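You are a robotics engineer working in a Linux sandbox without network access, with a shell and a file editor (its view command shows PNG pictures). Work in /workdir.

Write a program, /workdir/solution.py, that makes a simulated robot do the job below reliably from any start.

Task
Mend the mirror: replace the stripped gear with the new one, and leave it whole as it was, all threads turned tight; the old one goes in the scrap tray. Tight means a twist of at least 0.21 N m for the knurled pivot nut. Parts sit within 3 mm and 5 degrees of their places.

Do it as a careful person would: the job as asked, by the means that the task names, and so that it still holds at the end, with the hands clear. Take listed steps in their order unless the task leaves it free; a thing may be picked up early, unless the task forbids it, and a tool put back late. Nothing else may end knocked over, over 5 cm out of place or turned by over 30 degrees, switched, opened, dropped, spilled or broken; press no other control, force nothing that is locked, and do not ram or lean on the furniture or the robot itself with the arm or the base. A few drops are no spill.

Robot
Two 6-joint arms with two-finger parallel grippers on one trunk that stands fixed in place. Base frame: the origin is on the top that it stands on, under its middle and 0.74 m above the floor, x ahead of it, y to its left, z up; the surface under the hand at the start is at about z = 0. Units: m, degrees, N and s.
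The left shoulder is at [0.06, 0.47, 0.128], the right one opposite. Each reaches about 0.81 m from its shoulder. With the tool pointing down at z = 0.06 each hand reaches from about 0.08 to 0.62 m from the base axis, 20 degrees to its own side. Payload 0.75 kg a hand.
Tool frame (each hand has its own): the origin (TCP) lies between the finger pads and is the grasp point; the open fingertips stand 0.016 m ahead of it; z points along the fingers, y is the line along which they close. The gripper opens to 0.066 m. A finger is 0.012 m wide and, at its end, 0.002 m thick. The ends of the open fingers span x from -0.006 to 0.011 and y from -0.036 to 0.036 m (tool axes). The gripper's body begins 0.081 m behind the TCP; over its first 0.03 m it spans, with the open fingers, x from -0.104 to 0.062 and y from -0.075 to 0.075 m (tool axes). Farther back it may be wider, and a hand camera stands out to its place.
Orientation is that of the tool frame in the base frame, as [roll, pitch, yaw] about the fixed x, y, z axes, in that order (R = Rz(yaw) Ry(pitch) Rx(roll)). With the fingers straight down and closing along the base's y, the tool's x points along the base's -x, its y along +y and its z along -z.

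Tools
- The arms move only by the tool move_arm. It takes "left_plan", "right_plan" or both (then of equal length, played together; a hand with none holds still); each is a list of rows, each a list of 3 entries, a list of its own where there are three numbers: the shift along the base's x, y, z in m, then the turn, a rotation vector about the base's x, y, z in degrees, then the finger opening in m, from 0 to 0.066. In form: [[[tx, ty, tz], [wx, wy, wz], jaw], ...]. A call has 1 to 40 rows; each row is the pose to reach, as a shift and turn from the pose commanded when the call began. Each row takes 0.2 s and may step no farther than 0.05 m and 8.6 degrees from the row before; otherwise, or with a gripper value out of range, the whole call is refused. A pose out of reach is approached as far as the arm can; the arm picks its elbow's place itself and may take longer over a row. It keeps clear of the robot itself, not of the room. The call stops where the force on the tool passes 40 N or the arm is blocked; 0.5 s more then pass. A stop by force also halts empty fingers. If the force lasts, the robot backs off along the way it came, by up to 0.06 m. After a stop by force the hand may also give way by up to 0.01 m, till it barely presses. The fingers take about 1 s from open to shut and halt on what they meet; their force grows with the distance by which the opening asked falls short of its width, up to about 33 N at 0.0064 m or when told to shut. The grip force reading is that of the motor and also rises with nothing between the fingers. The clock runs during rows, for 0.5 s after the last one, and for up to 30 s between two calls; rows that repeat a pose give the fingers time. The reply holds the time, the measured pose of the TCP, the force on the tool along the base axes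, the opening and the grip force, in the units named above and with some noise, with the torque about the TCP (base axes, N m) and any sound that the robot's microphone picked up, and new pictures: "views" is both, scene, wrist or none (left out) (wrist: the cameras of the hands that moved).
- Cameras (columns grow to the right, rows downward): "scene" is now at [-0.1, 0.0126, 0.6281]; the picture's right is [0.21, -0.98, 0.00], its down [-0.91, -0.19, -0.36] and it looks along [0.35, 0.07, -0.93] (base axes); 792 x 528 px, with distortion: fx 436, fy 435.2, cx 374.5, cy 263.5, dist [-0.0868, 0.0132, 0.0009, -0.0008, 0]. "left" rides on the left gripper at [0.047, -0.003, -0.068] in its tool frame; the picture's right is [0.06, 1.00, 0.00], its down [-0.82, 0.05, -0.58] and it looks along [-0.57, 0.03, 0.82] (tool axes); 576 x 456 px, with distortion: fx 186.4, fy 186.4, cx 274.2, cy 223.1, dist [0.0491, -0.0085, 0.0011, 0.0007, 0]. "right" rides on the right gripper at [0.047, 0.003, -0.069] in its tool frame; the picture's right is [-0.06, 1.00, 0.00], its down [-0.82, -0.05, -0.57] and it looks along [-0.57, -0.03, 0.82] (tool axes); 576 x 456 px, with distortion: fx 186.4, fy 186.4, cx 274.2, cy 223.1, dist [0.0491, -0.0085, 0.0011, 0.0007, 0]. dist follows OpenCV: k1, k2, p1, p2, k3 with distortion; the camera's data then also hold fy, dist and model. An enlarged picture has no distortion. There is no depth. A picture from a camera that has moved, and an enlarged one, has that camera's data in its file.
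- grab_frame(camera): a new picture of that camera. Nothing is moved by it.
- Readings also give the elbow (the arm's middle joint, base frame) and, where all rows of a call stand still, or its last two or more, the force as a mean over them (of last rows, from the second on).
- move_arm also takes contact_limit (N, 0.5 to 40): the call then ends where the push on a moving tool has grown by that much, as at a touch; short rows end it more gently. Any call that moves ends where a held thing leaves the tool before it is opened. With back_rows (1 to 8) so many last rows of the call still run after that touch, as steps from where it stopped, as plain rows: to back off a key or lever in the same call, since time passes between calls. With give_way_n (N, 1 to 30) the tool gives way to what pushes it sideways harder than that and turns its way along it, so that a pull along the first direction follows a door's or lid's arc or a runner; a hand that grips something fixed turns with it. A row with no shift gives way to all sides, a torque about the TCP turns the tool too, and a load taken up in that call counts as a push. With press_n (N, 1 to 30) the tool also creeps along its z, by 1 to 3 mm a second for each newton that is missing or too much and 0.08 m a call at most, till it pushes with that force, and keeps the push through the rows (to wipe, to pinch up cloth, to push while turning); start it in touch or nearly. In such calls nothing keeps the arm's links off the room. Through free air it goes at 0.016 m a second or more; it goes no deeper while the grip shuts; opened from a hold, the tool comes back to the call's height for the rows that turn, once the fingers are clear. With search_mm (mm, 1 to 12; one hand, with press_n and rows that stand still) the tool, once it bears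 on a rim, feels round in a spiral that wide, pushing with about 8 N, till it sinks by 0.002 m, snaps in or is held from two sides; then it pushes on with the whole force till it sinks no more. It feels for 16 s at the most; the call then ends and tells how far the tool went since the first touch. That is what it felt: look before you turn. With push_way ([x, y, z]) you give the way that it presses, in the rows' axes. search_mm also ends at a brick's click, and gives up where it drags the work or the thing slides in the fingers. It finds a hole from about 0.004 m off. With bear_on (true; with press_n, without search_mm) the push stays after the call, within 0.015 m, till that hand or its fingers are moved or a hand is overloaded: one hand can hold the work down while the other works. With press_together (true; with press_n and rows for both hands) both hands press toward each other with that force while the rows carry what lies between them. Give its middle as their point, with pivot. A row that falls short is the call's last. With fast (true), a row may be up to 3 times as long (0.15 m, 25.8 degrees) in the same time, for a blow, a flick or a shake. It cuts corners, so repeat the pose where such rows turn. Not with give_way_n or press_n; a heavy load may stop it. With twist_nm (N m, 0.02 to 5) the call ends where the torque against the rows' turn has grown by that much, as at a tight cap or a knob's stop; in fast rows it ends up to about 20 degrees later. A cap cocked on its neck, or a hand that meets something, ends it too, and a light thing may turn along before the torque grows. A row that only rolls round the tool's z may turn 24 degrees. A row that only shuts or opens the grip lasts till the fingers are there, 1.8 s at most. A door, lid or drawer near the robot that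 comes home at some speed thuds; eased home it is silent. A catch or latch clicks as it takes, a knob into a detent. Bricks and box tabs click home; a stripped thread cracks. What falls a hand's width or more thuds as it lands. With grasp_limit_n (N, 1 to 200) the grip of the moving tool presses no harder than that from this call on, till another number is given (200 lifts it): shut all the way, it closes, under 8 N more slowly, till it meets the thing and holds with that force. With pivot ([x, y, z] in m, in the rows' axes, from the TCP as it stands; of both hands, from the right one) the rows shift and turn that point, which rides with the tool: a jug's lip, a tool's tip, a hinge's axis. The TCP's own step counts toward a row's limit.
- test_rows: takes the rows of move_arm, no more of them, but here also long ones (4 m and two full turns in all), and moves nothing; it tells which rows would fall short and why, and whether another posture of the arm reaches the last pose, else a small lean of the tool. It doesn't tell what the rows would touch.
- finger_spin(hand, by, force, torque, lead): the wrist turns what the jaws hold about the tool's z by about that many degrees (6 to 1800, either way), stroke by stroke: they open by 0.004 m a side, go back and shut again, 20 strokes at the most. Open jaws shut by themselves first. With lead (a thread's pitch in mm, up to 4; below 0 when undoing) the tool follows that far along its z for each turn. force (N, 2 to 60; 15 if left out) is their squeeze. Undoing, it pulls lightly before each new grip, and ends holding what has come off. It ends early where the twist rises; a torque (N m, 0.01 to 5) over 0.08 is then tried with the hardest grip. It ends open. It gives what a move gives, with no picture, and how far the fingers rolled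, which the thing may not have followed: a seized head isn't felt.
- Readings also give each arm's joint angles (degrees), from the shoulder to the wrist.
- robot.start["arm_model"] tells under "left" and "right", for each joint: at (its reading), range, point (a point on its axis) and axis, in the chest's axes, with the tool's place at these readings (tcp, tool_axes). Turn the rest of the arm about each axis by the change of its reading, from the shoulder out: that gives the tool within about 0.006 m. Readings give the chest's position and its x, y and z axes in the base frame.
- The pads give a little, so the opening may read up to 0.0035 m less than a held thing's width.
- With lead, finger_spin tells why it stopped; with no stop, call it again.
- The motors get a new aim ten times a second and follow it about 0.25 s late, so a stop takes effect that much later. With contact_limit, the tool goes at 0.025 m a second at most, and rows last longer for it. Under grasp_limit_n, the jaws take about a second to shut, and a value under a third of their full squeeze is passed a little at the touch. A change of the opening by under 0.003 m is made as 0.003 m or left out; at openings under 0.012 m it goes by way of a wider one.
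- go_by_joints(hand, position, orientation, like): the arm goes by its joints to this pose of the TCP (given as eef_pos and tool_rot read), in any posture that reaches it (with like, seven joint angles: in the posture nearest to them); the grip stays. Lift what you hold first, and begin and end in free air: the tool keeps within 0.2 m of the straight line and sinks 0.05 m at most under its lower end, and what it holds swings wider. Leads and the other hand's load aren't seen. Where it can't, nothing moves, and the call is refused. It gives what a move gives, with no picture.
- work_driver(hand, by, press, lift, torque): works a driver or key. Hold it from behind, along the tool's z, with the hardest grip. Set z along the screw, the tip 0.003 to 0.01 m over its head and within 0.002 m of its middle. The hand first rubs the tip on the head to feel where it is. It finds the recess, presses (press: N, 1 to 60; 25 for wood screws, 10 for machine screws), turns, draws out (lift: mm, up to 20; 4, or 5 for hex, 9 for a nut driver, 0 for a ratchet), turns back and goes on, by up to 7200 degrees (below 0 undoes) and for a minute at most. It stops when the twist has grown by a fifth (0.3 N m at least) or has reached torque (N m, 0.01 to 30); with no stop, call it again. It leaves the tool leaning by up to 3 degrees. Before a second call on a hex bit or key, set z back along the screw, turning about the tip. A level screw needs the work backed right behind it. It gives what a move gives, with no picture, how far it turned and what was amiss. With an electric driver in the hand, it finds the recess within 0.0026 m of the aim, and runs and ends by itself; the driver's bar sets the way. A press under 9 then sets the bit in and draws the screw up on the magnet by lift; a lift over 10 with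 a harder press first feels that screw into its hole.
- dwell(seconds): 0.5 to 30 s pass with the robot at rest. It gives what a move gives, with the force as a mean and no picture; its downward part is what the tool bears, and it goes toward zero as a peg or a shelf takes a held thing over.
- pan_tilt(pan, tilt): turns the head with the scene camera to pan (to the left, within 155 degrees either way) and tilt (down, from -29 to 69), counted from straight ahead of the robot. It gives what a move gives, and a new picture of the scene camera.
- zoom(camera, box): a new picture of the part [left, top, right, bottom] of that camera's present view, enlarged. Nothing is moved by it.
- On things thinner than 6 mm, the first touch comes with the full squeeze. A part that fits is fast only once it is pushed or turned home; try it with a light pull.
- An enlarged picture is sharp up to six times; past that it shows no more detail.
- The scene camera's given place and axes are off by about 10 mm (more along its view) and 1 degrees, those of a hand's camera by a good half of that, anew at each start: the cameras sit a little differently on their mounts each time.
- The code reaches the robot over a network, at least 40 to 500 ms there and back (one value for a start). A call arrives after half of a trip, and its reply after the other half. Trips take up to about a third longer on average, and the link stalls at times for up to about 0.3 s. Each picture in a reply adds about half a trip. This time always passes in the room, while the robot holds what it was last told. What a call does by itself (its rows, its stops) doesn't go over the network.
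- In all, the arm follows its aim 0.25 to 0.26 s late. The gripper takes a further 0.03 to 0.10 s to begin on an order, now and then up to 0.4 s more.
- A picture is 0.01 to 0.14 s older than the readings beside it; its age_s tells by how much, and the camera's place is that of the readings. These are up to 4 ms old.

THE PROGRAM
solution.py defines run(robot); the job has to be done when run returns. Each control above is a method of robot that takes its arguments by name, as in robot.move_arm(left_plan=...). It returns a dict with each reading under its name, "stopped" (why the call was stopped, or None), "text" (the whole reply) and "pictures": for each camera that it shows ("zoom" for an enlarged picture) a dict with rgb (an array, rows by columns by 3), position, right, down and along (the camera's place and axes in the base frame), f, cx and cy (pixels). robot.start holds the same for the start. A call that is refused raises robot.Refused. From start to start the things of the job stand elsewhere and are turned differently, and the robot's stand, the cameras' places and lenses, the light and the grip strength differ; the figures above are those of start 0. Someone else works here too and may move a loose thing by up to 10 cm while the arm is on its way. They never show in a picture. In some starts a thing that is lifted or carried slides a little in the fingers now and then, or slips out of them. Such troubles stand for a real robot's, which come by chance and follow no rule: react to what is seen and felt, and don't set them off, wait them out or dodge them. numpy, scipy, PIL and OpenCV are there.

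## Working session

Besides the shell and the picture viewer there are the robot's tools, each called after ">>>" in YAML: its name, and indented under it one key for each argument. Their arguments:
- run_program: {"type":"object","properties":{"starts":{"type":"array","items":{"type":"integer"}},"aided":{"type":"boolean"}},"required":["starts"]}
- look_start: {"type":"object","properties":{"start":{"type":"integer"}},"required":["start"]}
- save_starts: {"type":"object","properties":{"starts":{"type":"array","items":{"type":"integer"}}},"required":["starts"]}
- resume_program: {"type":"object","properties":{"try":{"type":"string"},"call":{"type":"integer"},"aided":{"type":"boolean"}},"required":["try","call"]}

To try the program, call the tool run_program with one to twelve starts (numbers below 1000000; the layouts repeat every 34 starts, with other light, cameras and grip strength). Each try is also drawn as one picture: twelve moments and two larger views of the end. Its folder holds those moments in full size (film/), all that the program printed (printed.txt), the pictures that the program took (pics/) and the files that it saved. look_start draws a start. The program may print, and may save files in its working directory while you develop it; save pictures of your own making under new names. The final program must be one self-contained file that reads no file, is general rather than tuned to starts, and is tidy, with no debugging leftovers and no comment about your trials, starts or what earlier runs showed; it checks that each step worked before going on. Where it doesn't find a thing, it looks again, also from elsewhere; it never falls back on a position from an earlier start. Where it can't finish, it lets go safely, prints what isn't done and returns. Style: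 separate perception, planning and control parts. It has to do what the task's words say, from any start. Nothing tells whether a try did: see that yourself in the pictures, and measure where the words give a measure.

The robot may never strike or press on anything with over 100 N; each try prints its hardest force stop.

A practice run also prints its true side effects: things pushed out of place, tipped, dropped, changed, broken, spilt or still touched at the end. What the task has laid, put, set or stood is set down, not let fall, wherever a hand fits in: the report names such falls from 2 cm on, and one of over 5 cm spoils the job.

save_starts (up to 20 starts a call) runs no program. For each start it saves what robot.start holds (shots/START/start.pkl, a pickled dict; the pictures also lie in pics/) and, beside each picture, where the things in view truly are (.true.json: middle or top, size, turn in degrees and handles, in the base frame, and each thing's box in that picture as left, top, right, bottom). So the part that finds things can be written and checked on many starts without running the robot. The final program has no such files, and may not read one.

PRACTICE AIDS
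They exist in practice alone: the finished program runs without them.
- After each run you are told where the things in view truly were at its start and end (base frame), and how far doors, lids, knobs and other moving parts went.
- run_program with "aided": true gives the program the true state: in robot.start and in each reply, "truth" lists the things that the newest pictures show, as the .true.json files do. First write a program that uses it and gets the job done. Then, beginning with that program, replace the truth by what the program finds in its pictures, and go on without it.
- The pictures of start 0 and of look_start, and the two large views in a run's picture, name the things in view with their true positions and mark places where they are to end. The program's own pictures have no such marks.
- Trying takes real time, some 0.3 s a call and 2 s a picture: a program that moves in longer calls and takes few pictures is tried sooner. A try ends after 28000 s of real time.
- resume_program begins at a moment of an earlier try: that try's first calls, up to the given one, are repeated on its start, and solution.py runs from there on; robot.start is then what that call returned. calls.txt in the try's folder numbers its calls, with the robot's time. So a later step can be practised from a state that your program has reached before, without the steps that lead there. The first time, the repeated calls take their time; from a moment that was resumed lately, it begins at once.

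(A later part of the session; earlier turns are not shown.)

```bash
cd /workdir && sed -n 48,100p src/b_things.py; cat src/c2_models.py
```

```text
# The mirror on its plate. Its frame lies on the table under the post, x toward the mirror's head.
PLATE = Solid.box([-0.110, -0.062, 0.0], [0.1003, 0.062, 0.011])
BRACKET = Solid.box([-0.096, -0.058, 0.011], [-0.084, 0.058, 0.078])
SAIL = Solid.box([-0.084, -0.050, 0.011], [-0.064, 0.055, 0.080])
STALK = Solid.box([-0.070, -0.032, 0.011], [0.060, 0.032, 0.052])
CARRIER = Solid.box([-0.031, -0.0291, 0.052], [0.085, 0.0291, 0.0594])
RIM = Solid.box([-0.0247, -0.0246, 0.0594], [0.0535, 0.0246, 0.0668])
MOTOR = Solid.drum(0.0413, 0.0, 0.010, 0.06, 0.096)
HEAD = Solid.box([0.070, -0.038, 0.048], [0.275, 0.040, 0.170], bevel=0.02)
BOLTS = grid([-0.050, 0.085], [-0.049, 0.049], [0.015])
POST_TOP, POST_RADIUS, SHANK_TOP, SHANK_RADIUS = 0.1316, 0.0053, 0.111, 0.008
SHANK = Solid.drum(0.0, 0.0, SHANK_RADIUS, 0.06, SHANK_TOP)
THREAD = Solid.drum(0.0, 0.0, POST_RADIUS - 0.0003, 0.06, POST_TOP)
MIRROR_BODY = (PLATE, BRACKET, SAIL, STALK, CARRIER, RIM, MOTOR, HEAD, SHANK, THREAD)


@dataclass(frozen=True, eq=False)
class Part:
    """A part of the drive. Its frame lies in the middle of its underside, z up.

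    radius is half of its width in the grip, seat its height when mounted, and grip_height
    where the fingertips take it. likeness is the share of its outline that shows as edges
    in a good picture; rims are the circles at its top, as radius and depth.
    """
    name: str
    radius: float
    height: float
    seat: float
    grip_height: float
    likeness: float
    rims: tuple = ()
    teeth: int = 0

    @property
    def body(self):
        if self is COVER:
            return Solid.box([-0.043, -0.028, 0.0], [0.043, 0.028, self.height], bevel=0.0045)
        return Solid.drum(0.0, 0.0, self.radius, 0.0, self.height)

    @property
    def points(self):
        """Points round its top and bottom edges."""
        if self is COVER:
            return grid(np.linspace(-0.043, 0.043, 5), [-0.028, 0.028], [0.0, self.height / 2, self.height])
        return np.vstack([circle(self.radius, height, 12)[:, :3] for height in (0.0, self.height)])

    @property
    def middle(self):
        return self.height / 2 * UP

    @property
    def phases(self):

# ---- The mirror and its parts --------------------------------------------------------

def part_outline(part, eye, teeth=True):
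    """The edges of a part that an eye at this place in its frame sees."""
    if part is COVER:
        return box_outline(part.body, eye, 0.002)
    if eye[2] < part.height / 2:
        return moved_outline(part.flip, part_outline(part, place(part.flip, eye), teeth))
    core = Solid.drum(0.0, 0.0, part.radius - 0.0004, 0.0, part.height - 0.0008)
    rise = (eye[2] - part.height) / np.hypot(*eye[:2]).clip(1e-6)
    edges = []
    for radius, depth in part.rims if rise > 0.1 else ():
        rim = circle(radius, part.height - depth, 48)
        if depth > 0.0 and part is not SPRING:
            facing = unit(rim[:, :2]) @ unit(eye[:2]) * (1 if radius > 0.012 else -1)
            rim = rim[facing > -0.3]
        edges.append(rim)
    if part.teeth and rise > 0.5:
        return np.vstack(edges + [teeth_outline(part) if teeth else circle(part.radius - 0.001, part.height, 48)])
    if part.teeth or rise <= 0.1:
        edges.append(unhidden(circle(part.radius, part.height - 0.0005, 64), eye, [core]))
    edges.append(unhidden(circle(part.radius, 0.0005, 64), eye, [core]))
    if np.hypot(*eye[:2]) > 1.2 * part.radius:
        for side in (-1, 1):
            angle = np.arctan2(eye[1], eye[0]) + side * np.arccos(part.radius / np.hypot(*eye[:2]))
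            foot = about_z(angle) @ [part.radius, 0, 0]
            edges.append(segment(foot, foot + part.height * UP, round(part.height / 0.002)))
    return np.vstack(edges)


def teeth_outline(gear):
    pitch = 2 * np.pi / gear.teeth
    tooth = ((0.0179, -0.36), (0.0202, -0.14), (0.0202, 0.14), (0.0179, 0.36))
    return polygon([about_z((index + share) * pitch) @ [radius, 0, gear.height]
                    for index in range(gear.teeth) for radius, share in tooth], 0.002)


def mirror_outline(eye, mounted):
    """The edges of the mirror's plate and drive that an eye sees, with these parts on it."""
    corners = np.array([about_z(angle) @ [0, 0.0058, 0] for angle in np.arange(6) * 60 * DEG])
    edges = [box_outline(PLATE, eye, 0.005), box_outline(BRACKET, eye, 0.005, creases=True)]
    edges += [polygon(bolt + corners, 0.002, 1) for bolt in BOLTS]
    solids = [*MIRROR_BODY, *(part.body.moved(part.mounted) for part in mounted if part is not COVER)]
    if COVER in mounted:
        cover = COVER.body.moved(COVER.mounted)
        outline = box_outline(cover, eye, 0.003)
        edges.append(outline[outline[:, 2] > 0.075])
        solids.append(Solid(cover.frame, cover.half - 0.002))
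    else:
        deck = rectangle(-0.031, 0.060, 0.0291, 0.0594, 0.004)
        edges += [deck[deck[:, 0] < 0.059],
                  rectangle(-0.0247, 0.0535, 0.0246, 0.0668, 0.004),
                  rectangle(-0.0217, 0.0519, 0.0218, 0.0668, 0.004),
                  circle(POST_RADIUS, POST_TOP, 24)]
    return unhidden(np.vstack(edges), eye, solids)


def fit_part(shots, part, start, spread, reaches, expected=None):
    """Refine a part's pose; the teeth of a gear are tried in several positions."""
    views = [(shot, lambda eye: part_outline(part, eye)) for shot in shots]
    expected = start if expected is None else expected
    fits = [fit_outline(views, start @ upright([0, 0, 0], phase), spread, reaches,
                        expected @ upright([0, 0, 0], phase)) for phase in part.phases]
    return max(fits, key=lambda fit: fit.support)


def face_tones(shot, cover, axis, side):
    """The picture's tones on one face of the cover at this pose; None if too little of that face shows."""
    body = COVER.body.moved(cover)
    points, eye = grid(*[np.linspace(-0.75, 0.75, 7)] * 3) * body.half, place(inverse(body.frame), shot.eye)
    points[:, axis] = side * body.half[axis]
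    pixels = shot.project(place(body.frame, points))
    pixels = pixels[shot.shows(pixels)]
    if len(pixels) < 0.2 * len(points) or side * eye[axis] - body.half[axis] < 0.1 * length(eye):
        return None
    return shot.tone[shot.cells(pixels)].mean(1)


def has_plain_top(shot, cover):
    """Whether the uppermost face of the cover at this pose is all of one tone, as it has to be."""
    tones = face_tones(shot, cover, *plumb_axis(cover))
    return tones is not None and np.ptp(np.percentile(tones, [5, 95])) < 0.15


def is_reversed(shot, cover):
    """Whether the cover's black hollow shows where this pose has its top, or its top where the hollow should be."""
    for side in (1, -1):
        tones = face_tones(shot, cover, 2, side)
        if tones is not None:
            return (np.median(tones) < 0.25) == (side > 0)
    return False


def best_fit(fits, guess):
    return max(fits, key=lambda fit: fit.merit, default=Fit(guess, 0.0, 0))


def fits_near(shot, part, guesses, within, tilt):
    """Fits of a part within some distance of any of several guesses, which may be tilted by some angle."""
    spread = [tilt, tilt, 0.1, 0.02, 0.02, 0.008]
    rough = search_outline(shot, partial(part_outline, part, teeth=False), guesses, (within, 0.008), spread)
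    starts = [guesses[0], *(fit.frame for fit in rough)]
    fits = [fit_part([shot], part, start, spread, (10, 7, 5, 3, 2, 2)) for start in starts]
    return [fit for fit in fits if part is not COVER or has_plain_top(shot, fit.frame)]


def find_part(shot, part, guess, within):
    """The best fit of a part near a guess, which also tells how and at what height it rests."""
    askew = not np.allclose(squared(guess), guess[:3, :3], atol=1e-4)
    rolled = part is not COVER and not is_upright(guess)
    turns = sorted(np.arange(-75, 91, 15) * DEG, key=abs) if rolled or part is COVER else [0.0]
    guesses = [spun(guess, angle, part.middle) for angle in turns]
    height, lowest = place(guess, part.middle)[2], -0.022 if rolled else -0.009
    best = best_fit([fit for fit in fits_near(shot, part, guesses, within, 0.1 if askew or rolled else 0.02)
                     if lowest < place(fit.frame, part.middle)[2] - height < 0.013], guess)
    if part is COVER and best.seen and is_reversed(shot, best.frame):
        best.frame = best.frame @ part.flip
    middle, axes = place(best.frame, part.middle), best.frame[:3, :3] if askew else squared(best.frame)
    if rolled:
        # From the side, a part's size tells its distance badly; the surface under it tells more.
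        middle = shot.on_level(shot.project(middle), height)[0]
    return Fit(pose(middle - axes @ part.middle, axes), best.support, best.seen)


def green_share(shot, points):
    return Colours(shot).green[shot.cells(shot.project(points))].mean()


def convincing(shot, part, fit):
    """A fit's pose if it is good enough to be the part, else None. The spring is told by its colour as well."""
    if part is SPRING:
        coils = place(fit.frame, part.middle + 0.85 * (part.points - part.middle))
        note("green", float(green_share(shot, coils)))
        return fit.frame if fit.merit > 0.5 * part.likeness and green_share(shot, coils) > 0.35 else None
    return fit.frame if fit.merit > 0.68 * part.likeness else None


def recognise(shot, part, spot, within):
    """A part's pose if it shows near a spot, in any of the ways that it can rest; else None."""
    fits = []
    for stance in part.stances:
        fits.append(find_part(shot, part, part.resting(spot, stance), within))
        note("search", part.name, fits[-1], part.resting(spot, stance), spot)
        if fits[-1].merit > 0.8 * part.likeness:
            break
    return convincing(shot, part, best_fit(fits, None))


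def find_on_plate(shot, mirror, part):
    """A part's pose if it stands on the mirror's plate beside the drive; else None."""
    spots = place(mirror, grid([-0.04, 0.0, 0.04, 0.08], [-0.05, 0.05], [PLATE.top]))
    best = best_fit([find_part(shot, part, upright(spot), 0.02) for spot in spots], mirror)
    note("on plate", part.name, best)
    return convincing(shot, part, best)


def find_loose_cover(shot, mirror):
    """The cover's pose if it has come down on the drive, however askew; else None."""
    seat = mirror @ raised(COVER.mounted, 0.006)
    tips = [np.zeros(3), *(15 * DEG * np.vstack([np.eye(3)[:2], -np.eye(3)[:2]]))]
    guesses = [seat @ pose(0.06 * length(tip) * UP, about_z(angle) @ turn(tip))
               for tip in tips for angle in np.array([0, -15, 15, -30, 30]) * DEG]
    fit = best_fit(fits_near(shot, COVER, guesses, 0.03, 0.1), seat)
    note("loose cover", fit, seat)
    return fit.frame if fit.support > 0.62 else None


def fit_held(shot, part, grip):
    """A held part's pose, from a shot given in the tool's frame; between the pads it may slide and swing."""
    spread = [0.012, 0.05, 0.05, 0.004, 0.0005, 0.004]
    fit = fit_part([shot], part, grip, spread, (12, 8, 6, 4, 3, 2))
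    slides = grid(np.arange(-0.008, 0.0081, 0.0005), [0.0], np.arange(-0.008, 0.0081, 0.001))
    for swing in np.array([0, -8, 8, -16, 16]) * DEG:
        if fit.support > 0.62:
            break
        swung = nudged(grip, np.array([0, swing, 0, 0, 0, 0]))
        for _, start in best_shifts(shot, lambda eye: part_outline(part, eye, teeth=False), swung, slides, 2, 3.0):
            other = fit_part([shot], part, start, spread, (8, 6, 4, 3, 2))
            fit = other if other.support > fit.support + 0.04 else fit
    return fit


SEATED_WITHIN = 0.003


def shows_spring_top(shot, mirror):
    """Whether the green of the spring's top coil shows all round the post."""
    coil = unhidden(circle(0.0123, SPRING.seat + 0.021, 36), place(inverse(mirror), shot.eye), [THREAD])
    return green_share(shot, place(mirror, coil[:, :3])) > 0.65


def height_on_post(shot, mirror, part):
    """How high a part sits on the post, going by the edges of its top; None if it does not show there."""
    def top_outline(eye, height):
        outline = part_outline(part, eye)
        post = [solid.moved(pose([0, 0, -height])) for solid in (SHANK, THREAD)]
        return outline if part is COVER else unhidden(outline[outline[:, 2] > part.height - 0.002], eye, post)

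    if part in (SPRING, NUT) and shows_spring_top(shot, mirror):
        return SPRING.seat if part is SPRING else None
    if part is SPRING:
        return None
    spread = [0.03] * 3 + [0.003] * 3 if part is COVER else [0.005, 0.005, 0.1, 0.0007, 0.0007, 0.002]
    matches = [(0.0, None)]
    for height, phase in product(np.arange(part.seat, POST_TOP + 0.001, 0.003), part.phases):
        start = mirror @ raised(part.mounted, height - part.seat) @ upright([0, 0, 0], phase)
        fit = fit_outline([(shot, partial(top_outline, height=height))], start, spread, (12, 8, 5, 3, 2, 2))
        found, share = inverse(mirror) @ fit.frame, fit.support * min(1.0, fit.seen / 40)
        if length((found - part.mounted)[:2, 3]) < 0.004:
            seated = abs(found[2, 3] - part.seat) < SEATED_WITHIN and share > 0.55
            matches.append((1.4 * share, part.seat) if seated else (share, found[2, 3]))
    share, height = max(matches, key=lambda match: match[0])
    note("on post", part.name, share, height and round(1e3 * (height - part.seat), 1))
    return height if share > (0.3 if part is NUT else 0.75) else None


def fit_mirror(shots, start, mounted):
    views = [(shot, lambda eye: mirror_outline(eye, mounted)) for shot in shots]
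    return fit_outline(views, start, [0.03] * 3 + [0.015] * 3, (10, 7, 5, 3, 2, 2))


def find_mirror(shot, guess, mounted):
    """The best fit of the mirror within a few centimetres of a guess."""
    guesses = [guess @ upright([0, 0, 0], angle * DEG) for angle in (-6, -3, 0, 3, 6)]
    spread = [0.012, 0.012, 0.03] + [0.015] * 3
    return search_outline(shot, partial(mirror_outline, mounted=mounted), guesses, (0.05, 0.02), spread)[0]


def mirror_creases(eye, mounted):
    """The plate's bevel and the bracket's inner face, which from aside show better than their silhouettes."""
    corners = [(-0.084, y, z) for y, z in ((-0.058, 0.02), (-0.058, 0.078), (0.058, 0.078), (0.058, 0.02))]
    edges = [segment(*ends, count, -1) for *ends, count in zip(corners, corners[1:], (14, 29, 14))]
    solids = [solid for solid in MIRROR_BODY if solid is not SAIL] + [part.body.moved(part.mounted) for part in mounted]
    return unhidden(np.vstack([*edges, rectangle(-0.109, 0.0993, 0.061, 0.011, 0.005)]), eye, solids)


def find_mirror_from_hand(shot, known, mounted, doubt):
    """The mirror as a hand's camera sees it. The camera is turned by some degrees, and shifted within a doubt."""
    camera, spread = pose(shot.eye), np.r_[[2.5 * DEG] * 3, doubt]
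    mirror = inverse(camera) @ known

    def outline_of(eye):
        eye = place(inverse(mirror), eye)
        return moved_outline(mirror, np.vstack([mirror_outline(eye, mounted), mirror_creases(eye, mounted)]))

    shifts, slopes = grid(*[np.linspace(-2, 2, 21) * doubt[0]] * 2, [0.0]), shot.slopes(2.5)
    starts = [best_shifts(shot, outline_of, pose(shot.eye, turn(vector)), shifts, 1, 2.5, slopes)[0]
              for vector in grid(*[np.arange(-6, 7, 3) * DEG] * 3)]
    starts.sort(key=lambda start: -start[0])
    fits = [fit_outline([(shot, outline_of)], start, spread, (10, 7, 5, 3, 2, 2), camera) for _, start in starts[:12]]
    best = max(fits, key=lambda fit: fit.merit - 0.003 * length(difference(fit.frame, camera) / spread) ** 2)
    return Fit(best.frame @ mirror, best.support, best.seen)
```

```bash
cd /workdir && cat src/c3_scene.py src/d1_paths.py
```

```text
# ---- The bench as a whole ------------------------------------------------------------

WORK_AREA = grid(np.arange(-0.12, 0.481, 0.02), np.arange(-0.44, 0.441, 0.02), [0.0])


class Colours:
    """Masks of a wide view's pixels, told apart by how their colour differs from the table's."""

    def __init__(self, shot):
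        logs = np.log(cv2.GaussianBlur(shot.rgb.astype(np.float32), (0, 0), 1.0) + 8)
        pixels = shot.project(WORK_AREA[abs(WORK_AREA[:, 0] - 0.11) < 0.18])
        pixels = pixels[shot.shows(pixels)]
        samples = logs[shot.cells(pixels)] if len(pixels) > 30 else logs.reshape(-1, 3)
        samples = samples[samples.sum(1) >= np.median(samples.sum(1))]
        red, green, blue = np.moveaxis(logs - np.median(samples, 0), 2, 0)
        warmth, light = red - blue, (red + green + blue) / 3
        shadowed = cv2.morphologyEx(light, cv2.MORPH_BLACKHAT, np.ones((9, 9))) > 0.22
        self.table = (warmth > -0.11) & (warmth < 0.25) & (light > -0.75) & ~shadowed
        self.print = (cv2.dilate(((warmth < -0.11) & (light > -0.35)).astype(np.uint8), np.ones((5, 5))) > 0) & shadowed
        self.blue = (red - green < -0.3) & (blue > green)
        self.red = red - green > 0.7
        self.gold = (warmth > 0.45) & (green - blue > 1.2 * (red - green))
        self.green = (green - red > 0.3) & (green - blue > 0.05)


def blobs(shot, mask, height):
    """The patches of a mask near the work area, largest first, each as its area and its points on a level."""
    labels, _ = ndimage.label(mask & shot.free)
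    found = []
    for index, box in enumerate(ndimage.find_objects(labels), 1):
        rows, columns = np.nonzero(labels[box] == index)
        if len(rows) >= 6:
            pixels = np.c_[columns + box[1].start, rows + box[0].start]
            points = shot.on_level(pixels[::1 + len(rows) // 500], height)
            way = points.mean(0) - shot.eye
            area = len(rows) * (way @ shot.frame[:3, 2]) ** 3 / abs(way[2]) / shot.focal.prod()
            if np.all(abs(points.mean(0) - WORK_AREA.mean(0)) < [0.40, 0.62, 1.0]):
                found.append((float(area), points))
    return sorted(found, key=lambda blob: -blob[0])


def best_match(shot, places, headings, probes):
    """Of many poses on the table, the one at which sets of a thing's points best lie on their masks.

    probes gives, for a pose, the pairs of points and mask. Returns the share that match, and the pose.
    """
    best = (0.0, None)
    for heading in headings:
        shares = []
        for points, mask in probes(upright(places.mean(0), heading)):
            pixels = shot.project(places[:, None] + points @ about_z(heading).T)
            shown = shot.shows(pixels)
            shares.append((mask[shot.cells(pixels)] & shown).sum(1) / (shown.sum(1) + 2))
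        shares = np.mean(shares, 0)
        if shares.max() > best[0]:
            best = (float(shares.max()), upright(places[shares.argmax()], heading))
    return best


def spot_mirror(shot, mounted):
    """The mirror's pose in a wide view, found by way of its blue head; None if it does not show."""
    fits = []
    for area, points in blobs(shot, Colours(shot).blue, 0.14)[:2]:
        long_way = np.linalg.svd(points - points.mean(0), full_matrices=False)[2][0]
        for way in (long_way, -long_way) if area > 0.002 else ():
            guess = upright(points.mean(0) * [1, 1, 0] - 0.17 * way, np.arctan2(way[1], way[0]))
            fits.append(find_mirror(shot, guess, mounted))
    best = max(fits, key=lambda fit: fit.support, default=None)
    note("spot mirror", [round(f.support, 2) for f in fits])
    return best.frame if best and best.support > 0.45 else None


def spot_tray(shot, mirror):
    """The red tray's pose, or None. The mirror's head is left out, since it reflects the tray."""
    red, shot = Colours(shot).red, shot.without([HEAD.moved(mirror)])

    def probes(frame):
        eye = place(inverse(frame), shot.eye)
        return [(box_outline(Solid(TRAY.frame, TRAY.half + [margin, margin, 0]), eye, 0.007)[:, :3], mask)
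                for margin, mask in ((-0.014, red), (-0.006, red), (0.004, ~red), (0.012, ~red))]

    patches = [points for area, points in blobs(shot, red, 0.02) if area > 0.001]
    if not patches:
        return None
    across = np.arange(-0.056, 0.057, 0.008)
    _, frame = best_match(shot, patches[0].mean(0) * [1, 1, 0] + grid(across, across, [0.0]),
                          np.arange(0, 180, 10) * DEG, probes)
    share, frame = best_match(shot, frame[:3, 3] + grid(across, across, [0.0]) / 4,
                              heading_of(frame) + np.arange(-9, 10, 3) * DEG, probes)
    note("spot tray", share)
    return frame if share > 0.75 else None


def board_outline(eye):
    """The edges of the leaflet and the lines between its panels."""
    across = [segment([0, -0.21, z], [0, 0.21, z], count) for z, count in ((0.0, 60), (0.142, 30))]
    upward = [segment([0, y, 0], [0, y, 0.25], 40 if abs(y) > 0.2 else 15) for y in (-0.21, -0.103, 0, 0.103, 0.21)]
    return moved_outline(pose(axes=about_y(BOARD_LEAN)), np.vstack(across + upward))


def spot_board(shot, mirror):
    """The pose of the leaflet's board beside the mirror, or None: a printed sheet with table round its foot."""
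    colours, shot = Colours(shot), shot.without([*ROBOT_BODY, HEAD.moved(mirror)], 0.005)
    sheet = (cv2.dilate(colours.print.astype(np.uint8), np.ones((35, 35))) > 0) & ~colours.table
    across, heights = np.linspace(-0.2, 0.2, 9), [0.01, 0.05, 0.1, 0.15]
    inside = grid([0.0], across, heights) @ about_y(-BOARD_LEAN)
    outside = np.vstack([grid([0.0], [-0.225, 0.225], heights) @ about_y(-BOARD_LEAN), grid([-0.015], across, [0.0])])
    matches = []
    for side in (-1, 1):
        places = place(mirror, grid(np.arange(-0.35, 0.351, 0.01), side * np.arange(0.08, 0.5, 0.01), [0.0]))
        matches.append(best_match(shot, places, heading_of(mirror) + side * np.arange(60, 121, 4) * DEG,
                                  lambda frame: [(inside, sheet), (outside, colours.table)]))
    share, frame = max(matches, key=lambda match: match[0])
    note("spot board", [round(m[0], 2) for m in matches])
    if share < 0.65:
        return None
    guesses = [frame @ upright([0, 0, 0], angle) for angle in np.arange(-14, 15, 2) * DEG]
    fit = search_outline(shot, board_outline, guesses, (0.07, 0.0), [0.02, 0.02, 0.05, 0.02, 0.02, 0.003], 2.0)[0]
    note("board", fit, frame)
    return levelled(fit.frame)


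def spot_bare_table(shot, solids):
    """For each place of the work area: 1 if it is bare table, -1 if something unknown shows there, 0 if it is hidden."""
    table = cv2.morphologyEx(Colours(shot).table.astype(np.uint8), cv2.MORPH_CLOSE, np.ones((3, 3))) > 0
    around = np.vstack([circle(radius, 0.0, 14)[:, :3] for radius in (0.008, 0.020, 0.032)])
    pixels = shot.project(WORK_AREA[:, None] + around)
    shown = shot.without(solids, 0.012).shows(pixels)
    return np.where((shown & ~table[shot.cells(pixels)]).any(1), -1, shown.all(1))


def spot_likely_places(shot, part, solids):
    """Places, likeliest first, where a wide view shows something like a part apart from the known solids."""
    colours = Colours(shot)
    strange = cv2.morphologyEx((~colours.table).astype(np.uint8), cv2.MORPH_CLOSE, np.ones((7, 7))) > 0
    mask = {NEW_GEAR: colours.gold, SPRING: colours.green}.get(part, strange)
    size = 4 * part.body.half[0] * part.body.half[1]
    found = [(abs(np.log(area / size)) + np.ptp(points, axis=0).max() / np.sqrt(area), points.mean(0))
             for area, points in blobs(shot.without(solids, 0.004), mask, part.height / 2) if 0.08 < area / size < 4]
    return [middle * [1, 1, 0] for _, middle in sorted(found, key=lambda blob: blob[0])]

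# ======================================================================================
# Planning
# ======================================================================================

def straight_path(chain, start, goal):
    """Joint angles along the straight way from one tool pose to another."""
    step = difference(goal, start)
    count = 2 + int(length(step[3:]) / 0.01 + length(step[:3]) / (5 * DEG))
    return np.array([chain.joints(nudged(start, share * step)) for share in np.linspace(0, 1, count)])


def swing_path(chain, start, goal, detour):
    """Joint angles from one tool pose to another, swinging round the shoulder, and aside by a detour's angle.

    The height changes in the middle part of the way.
    """
    def polar(tool):
        joints = chain.joints(tool)
        out = tool[:3, 3] - chain.shoulder
        bearing = np.arctan2(out[1], out[0])
        roll = bearing - joints[0] + joints[5]
        lean = turn_vector(about_z(-bearing) @ tool[:3, :3] @ about_z(-roll) @ about_y(-np.pi))
        return np.r_[bearing, np.hypot(*out[:2]), tool[2, 3], roll, lean]

    def tool_at(bearing, radius, height, roll, *lean):
        position = chain.shoulder * [1, 1, 0] + about_z(bearing) @ [radius, 0, height]
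        return pose(position, about_z(bearing) @ turn(lean) @ about_y(np.pi) @ about_z(roll))

    first, last = polar(start), polar(goal)
    count = 2 + int(max(abs(last - first) / [3 * DEG, 0.015, 0.006, 10 * DEG, 0.1, 0.1, 0.1]) + abs(detour) / DEG)
    way, shares = np.linspace(first, last, count), np.linspace(0, 1, count)
    way[:, 0] += detour * np.sin(np.pi * shares)
    way[:, 2] = np.interp(shares, [0.35, 0.75] if first[2] > last[2] else [0.25, 0.65], [first[2], last[2]])
    return np.array([chain.joints(tool_at(*between)) for between in way])


def paced(chain, path, pace):
    """Joint angles row by row along a path, within the steps allowed, easing in and out."""
    tools = [chain.tool(joints) for joints in path]
    steps = np.array([difference(after, before) for before, after in zip(tools, tools[1:])])
    rolls_only = np.ptp(path[:, :5], axis=0).max() < 1e-6
    effort = np.maximum(np.linalg.norm(steps[:, 3:], axis=1) / pace,
                        np.linalg.norm(steps[:, :3], axis=1) / ((22 if rolls_only else 6.5) * DEG))
    effort = np.r_[0, np.cumsum(effort + 1e-9)]
    ease = [0.3, 0.65] if effort[-1] > 2 and pace > 0.01 else []
    speeds = np.array(ease + [1.0] * int(np.ceil(effort[-1] - 2 * sum(ease))) + ease[::-1])
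    marks = np.r_[0, np.cumsum(speeds)] / speeds.sum() * effort[-1]
    return np.stack([np.interp(marks, effort, angles) for angles in path.T], 1)


def space_over(half_width, height):
    return grid([-half_width, half_width], [-half_width, half_width], [0.0, height])


def zoom_box(shot, points):
    """The part of a view that holds the points, in the view's own proportions."""
    pixels = np.clip(shot.project(points), 0, shot.size)
    low, high = pixels.min(0), pixels.max(0)
    size = shot.size * np.clip(((high - low) / shot.size).max(), 0.2, 0.9)
    corner = np.clip((low + high - size) / 2, 0, shot.size - size)
    return [int(value) for value in np.r_[corner, corner + size]]
```

```bash
cd /workdir && cat src/d2_plans.py
```

```text
class Bench:
    """What is known of the bench: the mirror, the tray, other things, and where the parts are."""

    def __init__(self):
        self.mirror = None
        self.tray = None
        self.clutter = []
        self.table = np.zeros(len(WORK_AREA), int)
        self.mounted = [OLD_GEAR, RING, SPRING, NUT, COVER]
        self.lying = {}
        self.last_seen = {}
        self.shunned = []

    def lose(self, part):
        """Note that a part is no longer known to be where it was."""
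        if part in self.lying:
            self.last_seen[part] = self.lying.pop(part)
        if part in self.mounted:
            self.mounted.remove(part)
            self.last_seen[part] = self.mirror @ part.mounted

    def over_drive(self, frame):
        return length((frame - self.mirror)[:2, 3]) < 0.06

    def free_spots(self):
        """Places that lie among those seen to be bare table, and where nothing unknown showed."""
        bare = WORK_AREA[self.table > 0, :2]
        if len(bare) < 50:
            raise Trouble("too little of the table is to be seen")
        free = (self.table >= 0) & (Delaunay(bare).find_simplex(WORK_AREA[:, :2], tol=1e-6) >= 0)
        for spot in self.shunned:
            free &= np.linalg.norm(WORK_AREA - spot, axis=1) > 0.05
        return WORK_AREA[free]

    def in_tray(self, frame):
        if self.tray is None:
            return False
        return bool(np.all(abs(place(inverse(self.tray), frame[:3, 3])) < TRAY.half - [0.012, 0.012, 0.0]))

    def spot_under(self, point):
        """The place on the table, the tray's floor or the mirror that lies under a point."""
        floors = [PLATE.moved(self.mirror)]
        if COVER in self.mounted:
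            floors.append(COVER.body.moved(self.mirror @ COVER.mounted))
        if self.tray is not None:
            floors.append(TRAY_BOTTOM.moved(self.tray))
        under = [floor.top for floor in floors if np.all(abs(place(inverse(floor.frame), point)) < floor.half + UP)]
        return np.r_[point[:2], max(under, default=0.0)]

    def standing(self, part, frame):
        """The pose at which a part that is let go at this one comes to rest."""
        return part.resting(self.spot_under(place(frame, part.middle)), squared(frame))

    def obstacles(self, taken=None, ignored=None):
        """The solids to keep clear of. With a part to be taken, that and all below it is left out."""
        solids = [*ROBOT_BODY, *self.clutter]
        solids += [solid.moved(self.mirror) for solid in MIRROR_BODY]
        solids += [part.body.moved(self.mirror @ part.mounted) for part in self.mounted if part is not taken]
        solids += [part.body.moved(frame) for part, frame in self.lying.items() if part not in (taken, ignored)]
        if self.tray is not None:
            solids += [wall.moved(self.tray) for wall in TRAY_WALLS]
        floor = taken.heights(self.lying[taken])[0] if taken in self.lying else 0.0
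        return [solid for solid in solids if floor < 0.006 or solid.top > floor + 0.008]


AMPLE_ROOM = 0.03


def clearances(chain, postures, shape, solids):
    """Room round the arm, and round the shape at its tool, in each posture; -1 where it is out of range."""
    elbows, wrists, tools = map(np.array, zip(*map(chain.links, postures)))
    hand = shape @ tools[:, :3, :3].transpose(0, 2, 1) + tools[:, None, :3, 3]
    share = np.linspace(0, 1, 8)[:, None]
    arm = np.concatenate([elbows[:, None] + share * (wrists - elbows)[:, None],
                          wrists[:, None] + share[::3] * 0.08 * tools[:, None, :3, 2]], 1)
    room = np.minimum(AMPLE_ROOM, hand[:, shape[:, 2] < -0.055, 2].min(1))
    for solid in solids:
        room = np.minimum(room, solid.distance(arm).min(1) - ARM_RADIUS)
        near = solid.distance(tools[:, :3, 3]) < 0.22
        if near.any():
            room[near] = np.minimum(room[near], solid.distance(hand[near]).min(1))
    return np.where([chain.allows(joints) for joints in postures], room, -1.0)


def lifted(chain, tool, height, reach=1.0):
    """The tool raised to a height, and drawn in toward the shoulder as far as the arm needs."""
    tool = raised(tool, max(0.0, height - tool[2, 3]))
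    wrist = tool[:3, 3] - chain.HAND * tool[:3, 2] - chain.shoulder
    out = np.hypot(*wrist[:2])
    most = min(reach, np.sqrt(max(0.01, 0.595**2 - wrist[2] ** 2)))
    return shifted(tool, wrist * [1, 1, 0] * min(0.0, most / out - 1))


def plan_view(chain, position, heading, shape, solids):
    """A pose with the fingers down, at or near a position, that the arm reaches with room to spare."""
    across = np.arange(-0.06, 0.061, 0.02)
    for shift in sorted(grid(across, across, np.arange(0.0, 0.13, 0.02)), key=lambda step: length(step * [2, 2, 1])):
        tool = lifted(chain, hanging(position + shift, heading), position[2] + shift[2])
        if clearances(chain, [chain.joints(tool)], shape, solids)[0] > 0.025:
            return tool
    raise Trouble("there is no room for the hand to look from")


def plan_side_view(chain, mirror):
    """The nearest place over the table beside the mirror's head that the arm on that side reaches."""
    aside = 0.13 * np.sign(mirror[:2, 1] @ mirror[:2, 3])
    places = place(mirror, grid(np.arange(0.0, 0.5, 0.02), [aside], [0.28]))
    return places[np.argmax(np.linalg.norm((places - chain.shoulder)[:, :2], axis=1) < 0.47)]


def route(chain, start, goal, shape, solids, lowest):
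    """The lowest and straightest way from one tool pose to another that keeps well clear of things."""
    best = (-np.inf, None)
    detours = np.array([0, 10, -10, 20, -20]) * DEG
    heights = [height for height in (0.07, 0.10, 0.13, 0.16, 0.19, 0.22, 0.26, 0.32, 0.38) if height >= lowest]
    for detour, height, reach in product(detours, heights, (1.0, 0.33)):
        first, last = lifted(chain, start, height, reach), lifted(chain, goal, height, reach)
        path = np.vstack([straight_path(chain, start, first), swing_path(chain, first, last, detour),
                          straight_path(chain, last, goal)])
        room = clearances(chain, path, shape, solids)
        way = np.array([chain.tool(joints)[:3, 3] for joints in path])
        wanted = np.minimum(*(room[end] + 0.2 * np.linalg.norm(way - way[end], axis=1) for end in (0, -1)))
        spare = (room - np.minimum(wanted, 0.025)).min() - 0.01 * abs(detour)
        if spare > -0.003 - 0.01 * abs(detour) and room[-1] > 0:
            return path
        if room.min() > min(0.004, room[0] - 0.001, max(0.001, room[-1]) - 0.001) and spare > best[0]:
            best = (spare, path)
    if best[1] is None:
        raise Trouble("there is no clear way for the arm")
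    return best[1]


def tool_on(part, heading, lean=0.0):
    """The tool's pose, in a part's frame, when it grips the part."""
    pinch = 0.004
    axes = about_z(heading) @ about_y(lean) @ np.diag([1.0, -1.0, -1.0])
    off_axis = 0.0 if part is NUT else 0.002
    return pose([0, 0, part.grip_height + pinch], axes) @ pose([-off_axis, 0, pinch - TIP_AHEAD])


@dataclass
class Choice:
    """A tool pose with the room that the arm has in it and on the way down to it."""
    tool: np.ndarray
    room: float
    merit: float


LEAST_ROOM, FAIR_ROOM, GOOD_ROOM = 0.004, 0.008, 0.015
UPRIGHT_ONLY = (0.0,)
ANY_LEAN = np.array([0, -15, 15, -30, 30]) * DEG
HEADINGS = np.arange(-180, 180, 15) * DEG


def ranked(choices):
    return sorted(choices, key=lambda choice: -choice.merit)


def rank_tools(chain, tools, shape, solids, drawbacks=0.0):
    """Several poses for the same purpose, the roomiest and least awkward first."""
    tools = np.array(tools)
    postures = np.array([chain.joints(tool) for tool in tools])
    room = clearances(chain, postures, shape, solids)
    for rise in (0.03, 0.06, 0.10, 0.15):
        open_ = np.flatnonzero(room > 0)
        if len(open_):
            above = [chain.joints(lifted(chain, tools[k], tools[k, 2, 3] + rise)) for k in open_]
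            room[open_] = np.minimum(room[open_], clearances(chain, above, shape, solids))
    stretched = np.maximum(0.0, 50 * DEG - postures[:, 2])
    leans = np.array([tilt_of(tool) for tool in tools])
    awkward = 0.012 * leans + 0.0015 * postures[:, 5] ** 2 + 0.015 * stretched + drawbacks
    merits = np.where(room < LEAST_ROOM, room - 1 - 0.1 * awkward, np.sqrt(abs(room) * AMPLE_ROOM) - awkward)
    return ranked(map(Choice, tools, room, merits))


def turning_grasps(cover):
    """Tool poses at a cover that has fallen over, from which it can be turned a quarter toward upright.

    On its broad side it is too wide for the fingers, so they pinch an end wall through the opening.
    """
    def tool_at(position, way, camera_side):
        closing = camera_side * unit(np.cross(way, UP))
        return pose(position, np.c_[np.cross(closing, way), closing, way])

    along, top, leans = cover[:3, 0], cover[:3, 2], np.array([38, 45, 52]) * DEG
    if plumb_axis(cover)[0] == 1:
        tips = [cover[:3, 3] + 0.012 * top - 0.012 * UP + side * 0.042 * along for side in (-1, 1)]
        ways = [np.sin(lean) * top - np.cos(lean) * UP for lean in leans + 3 * DEG]
        return [tool_at(tip - TIP_AHEAD * way, way, side) for tip, way, side in product(tips, ways, (-1, 1))]
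    next_ups = [top] if plumb_axis(cover)[0] == 0 else [along, -along]
    ways = [-np.sin(lean) * next_up - np.cos(lean) * UP for next_up in next_ups for lean in leans]
    return [tool_at(place(cover, COVER.middle) - 0.014 * way, way, side) for way, side in product(ways, (-1, 1))]


def run_up(part, frame, tool):
    """The tool's own shift to where it comes down, to go on along its axis from there to a grasp."""
    return pose([0, 0, -0.035 if part.is_pinched(inverse(tool) @ frame) else 0.0])


def plan_grasps(chain, part, frame, solids, leans=UPRIGHT_ONLY):
    """Ways to take a part at this pose. Upright, the cover is taken the way it goes back on."""
    if is_upright(frame):
        headings = HEADINGS if part is not COVER else [np.pi] if leans is UPRIGHT_ONLY else [0.0, np.pi]
        tools = [frame @ tool_on(part, heading, lean) for heading in headings for lean in leans]
    elif leans is UPRIGHT_ONLY:
        return []
    elif part is COVER:
        tools = turning_grasps(frame)
    else:
        tools = [end @ tool_on(part, np.arctan2(end[2, 1], end[2, 0]) + swivel, lean * DEG * np.cos(swivel))
                 for end in (frame, frame @ part.flip) for lean in (55, 65) for swivel in (0.0, np.pi)]
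    shape = hand_points(part.opening)
    if part.is_pinched(inverse(tools[0]) @ frame):
        shape = np.vstack([shape, place(run_up(part, frame, tools[0]), shape)])
    return rank_tools(chain, tools, shape, solids)


def find_blocker(bench, chain, part):
    """A loose part that leaves the hand too little room at another one, or None."""
    def room(ignored):
        return plan_grasps(chain, part, bench.lying[part], bench.obstacles(part, ignored), ANY_LEAN)[0].room

    present = room(None)
    if present < FAIR_ROOM:
        blocker = max((other for other in bench.lying if other is not part), key=room, default=None)
        if room(blocker) > max(present + 0.002, LEAST_ROOM):
            return blocker
    return None


def loaded_shape(part, grip, gap):
    return np.vstack([hand_points(gap), place(grip, part.points)])


def plan_releases(chain, part, grip, position, solids, tips=UPRIGHT_ONLY):
    """Ways to stand a held part at a position, as near upright as the grip allows; tipped, it lands on its edge."""
    stance = next((axes for axes in part.stances if axes[2] @ grip[2, :3] < -0.3), np.eye(3))
    held = part.resting(np.zeros(3), stance) @ inverse(grip)
    held = upright([0, 0, 0], -heading_of(held)) @ held
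    tools = [pose(position + part.radius * abs(np.sin(tip)) * UP, about_z(heading) @ about_y(tip)) @ held
             for tip in tips for heading in HEADINGS]
    drawbacks = np.repeat(0.02 * np.abs(tips), len(HEADINGS))
    return rank_tools(chain, tools, loaded_shape(part, grip, part.parting), solids, drawbacks)


def parking_spots(bench, part, chains):
    """Places for a part on the table, best first: in easy reach, with room all round, and not at the table's edge."""
    spots = bench.free_spots()
    apart = np.min([solid.distance(spots + 0.01 * UP) for solid in bench.obstacles()], 0) - part.body.half[0]
    crowding = np.maximum(0, 0.045 - apart)
    for other, frame in bench.lying.items():
        wanted = 0.15 if COVER in (part, other) else 0.10
        crowding = np.maximum(crowding, wanted - np.linalg.norm(spots - frame[:3, 3] * [1, 1, 0], axis=1))
    to_edge = np.linalg.norm(spots[:, None] - WORK_AREA[bench.table < 0], axis=2).min(1, initial=1.0)
    to_head = HEAD.moved(bench.mirror).distance(spots + 0.1 * UP)
    reaches = [np.linalg.norm((spots - chain.shoulder)[:, :2], axis=1) for chain in chains]
    costs = (np.linalg.norm(spots - bench.mirror[:3, 3], axis=1) + 6 * crowding
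             + 4 * np.maximum(0, 0.08 - to_edge) + 3 * np.maximum(0, 0.13 - to_head)
             + sum(np.maximum(0, reach - 0.3) + 2 * np.maximum(0, reach - 0.52) for reach in reaches))
    usable = np.flatnonzero((apart > 0.015) & (np.maximum(*reaches) < 0.70))
    return spots[usable[np.argsort(costs[usable])]]


def plan_parking(bench, chain, part, grip, taker=None, taker_leans=UPRIGHT_ONLY):
    """Where to stand a held part on the table, so that the arm or another one can take it again."""
    solids = [solid.grown(0.012) if solid in ROBOT_BODY else solid for solid in bench.obstacles()]
    spots, best = parking_spots(bench, part, (chain, taker or chain))[:80], None
    for tips in (UPRIGHT_ONLY, ANY_LEAN) if taker is not None and part is not COVER else (UPRIGHT_ONLY,):
        for spot in spots:
            choice = plan_releases(chain, part, grip, spot, solids, tips)[0]
            if taker is not None and choice.room > LEAST_ROOM:
                frame = bench.standing(part, choice.tool @ grip)
                taken = plan_grasps(taker, part, frame, solids, taker_leans if is_upright(frame) else ANY_LEAN)[0]
                choice = Choice(choice.tool, min(choice.room, taken.room), min(choice.merit, taken.merit))
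            if best is None or choice.merit > best.merit + 0.002:
                best = choice
            if best.merit > 0.024:
                break
        if best is not None and best.room > GOOD_ROOM:
            break
    if best is None:
        raise Trouble(f"there is no room on the table for the {part.name}")
    return best


def plan_handover_on_cover(bench, chain, part, grip, taker):
    """How to stand a held part on the mounted cover, for another arm to take it from there."""
    top = bench.spot_under((bench.mirror @ COVER.mounted)[:3, 3])
    solids = [solid for solid in bench.obstacles() if solid.top > top[2] + 0.008]
    choice = plan_releases(chain, part, grip, top, solids)[0]
    taken = plan_grasps(taker, part, upright(top), solids, ANY_LEAN)[0]
    return Choice(choice.tool, min(choice.room, taken.room), min(choice.merit, taken.merit))


def plan_scrapping(bench, chain, part, grip):
    """Ways to lay a held part in the tray: level and in the middle, where there is room for that."""
    spots = place(bench.tray, grid(np.linspace(-0.033, 0.033, 7), np.linspace(-0.018, 0.018, 5), [TRAY_FLOOR]))
    solids = bench.obstacles()
    return ranked(choice for spot in spots for choice in plan_releases(chain, part, grip, spot, solids, ANY_LEAN))


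def plan_strokes(chain, tool, solids):
    """The widest range of roll angles, up to a good half turn, that the hand can sweep at a pose."""
    rolls = np.arange(-160, 161, 10) * DEG
    postures = np.tile(chain.joints(tool), (len(rolls), 1))
    postures[:, 5] = rolls
    room = clearances(chain, postures, hand_points(WIDE_OPEN), solids)
    for free in (room > 0.012, room > LEAST_ROOM):
        low = high = int(abs(rolls - chain.joints(tool)[5]).argmin())
        for _ in range(len(rolls)):
            low -= int(high - low < 22 and low > 0 and free[low - 1])
            high += int(high - low < 22 and high < len(rolls) - 1 and free[high + 1])
        if high - low >= 5:
            return rolls[low], rolls[high]
    raise Trouble("there is no room to turn the nut")
```

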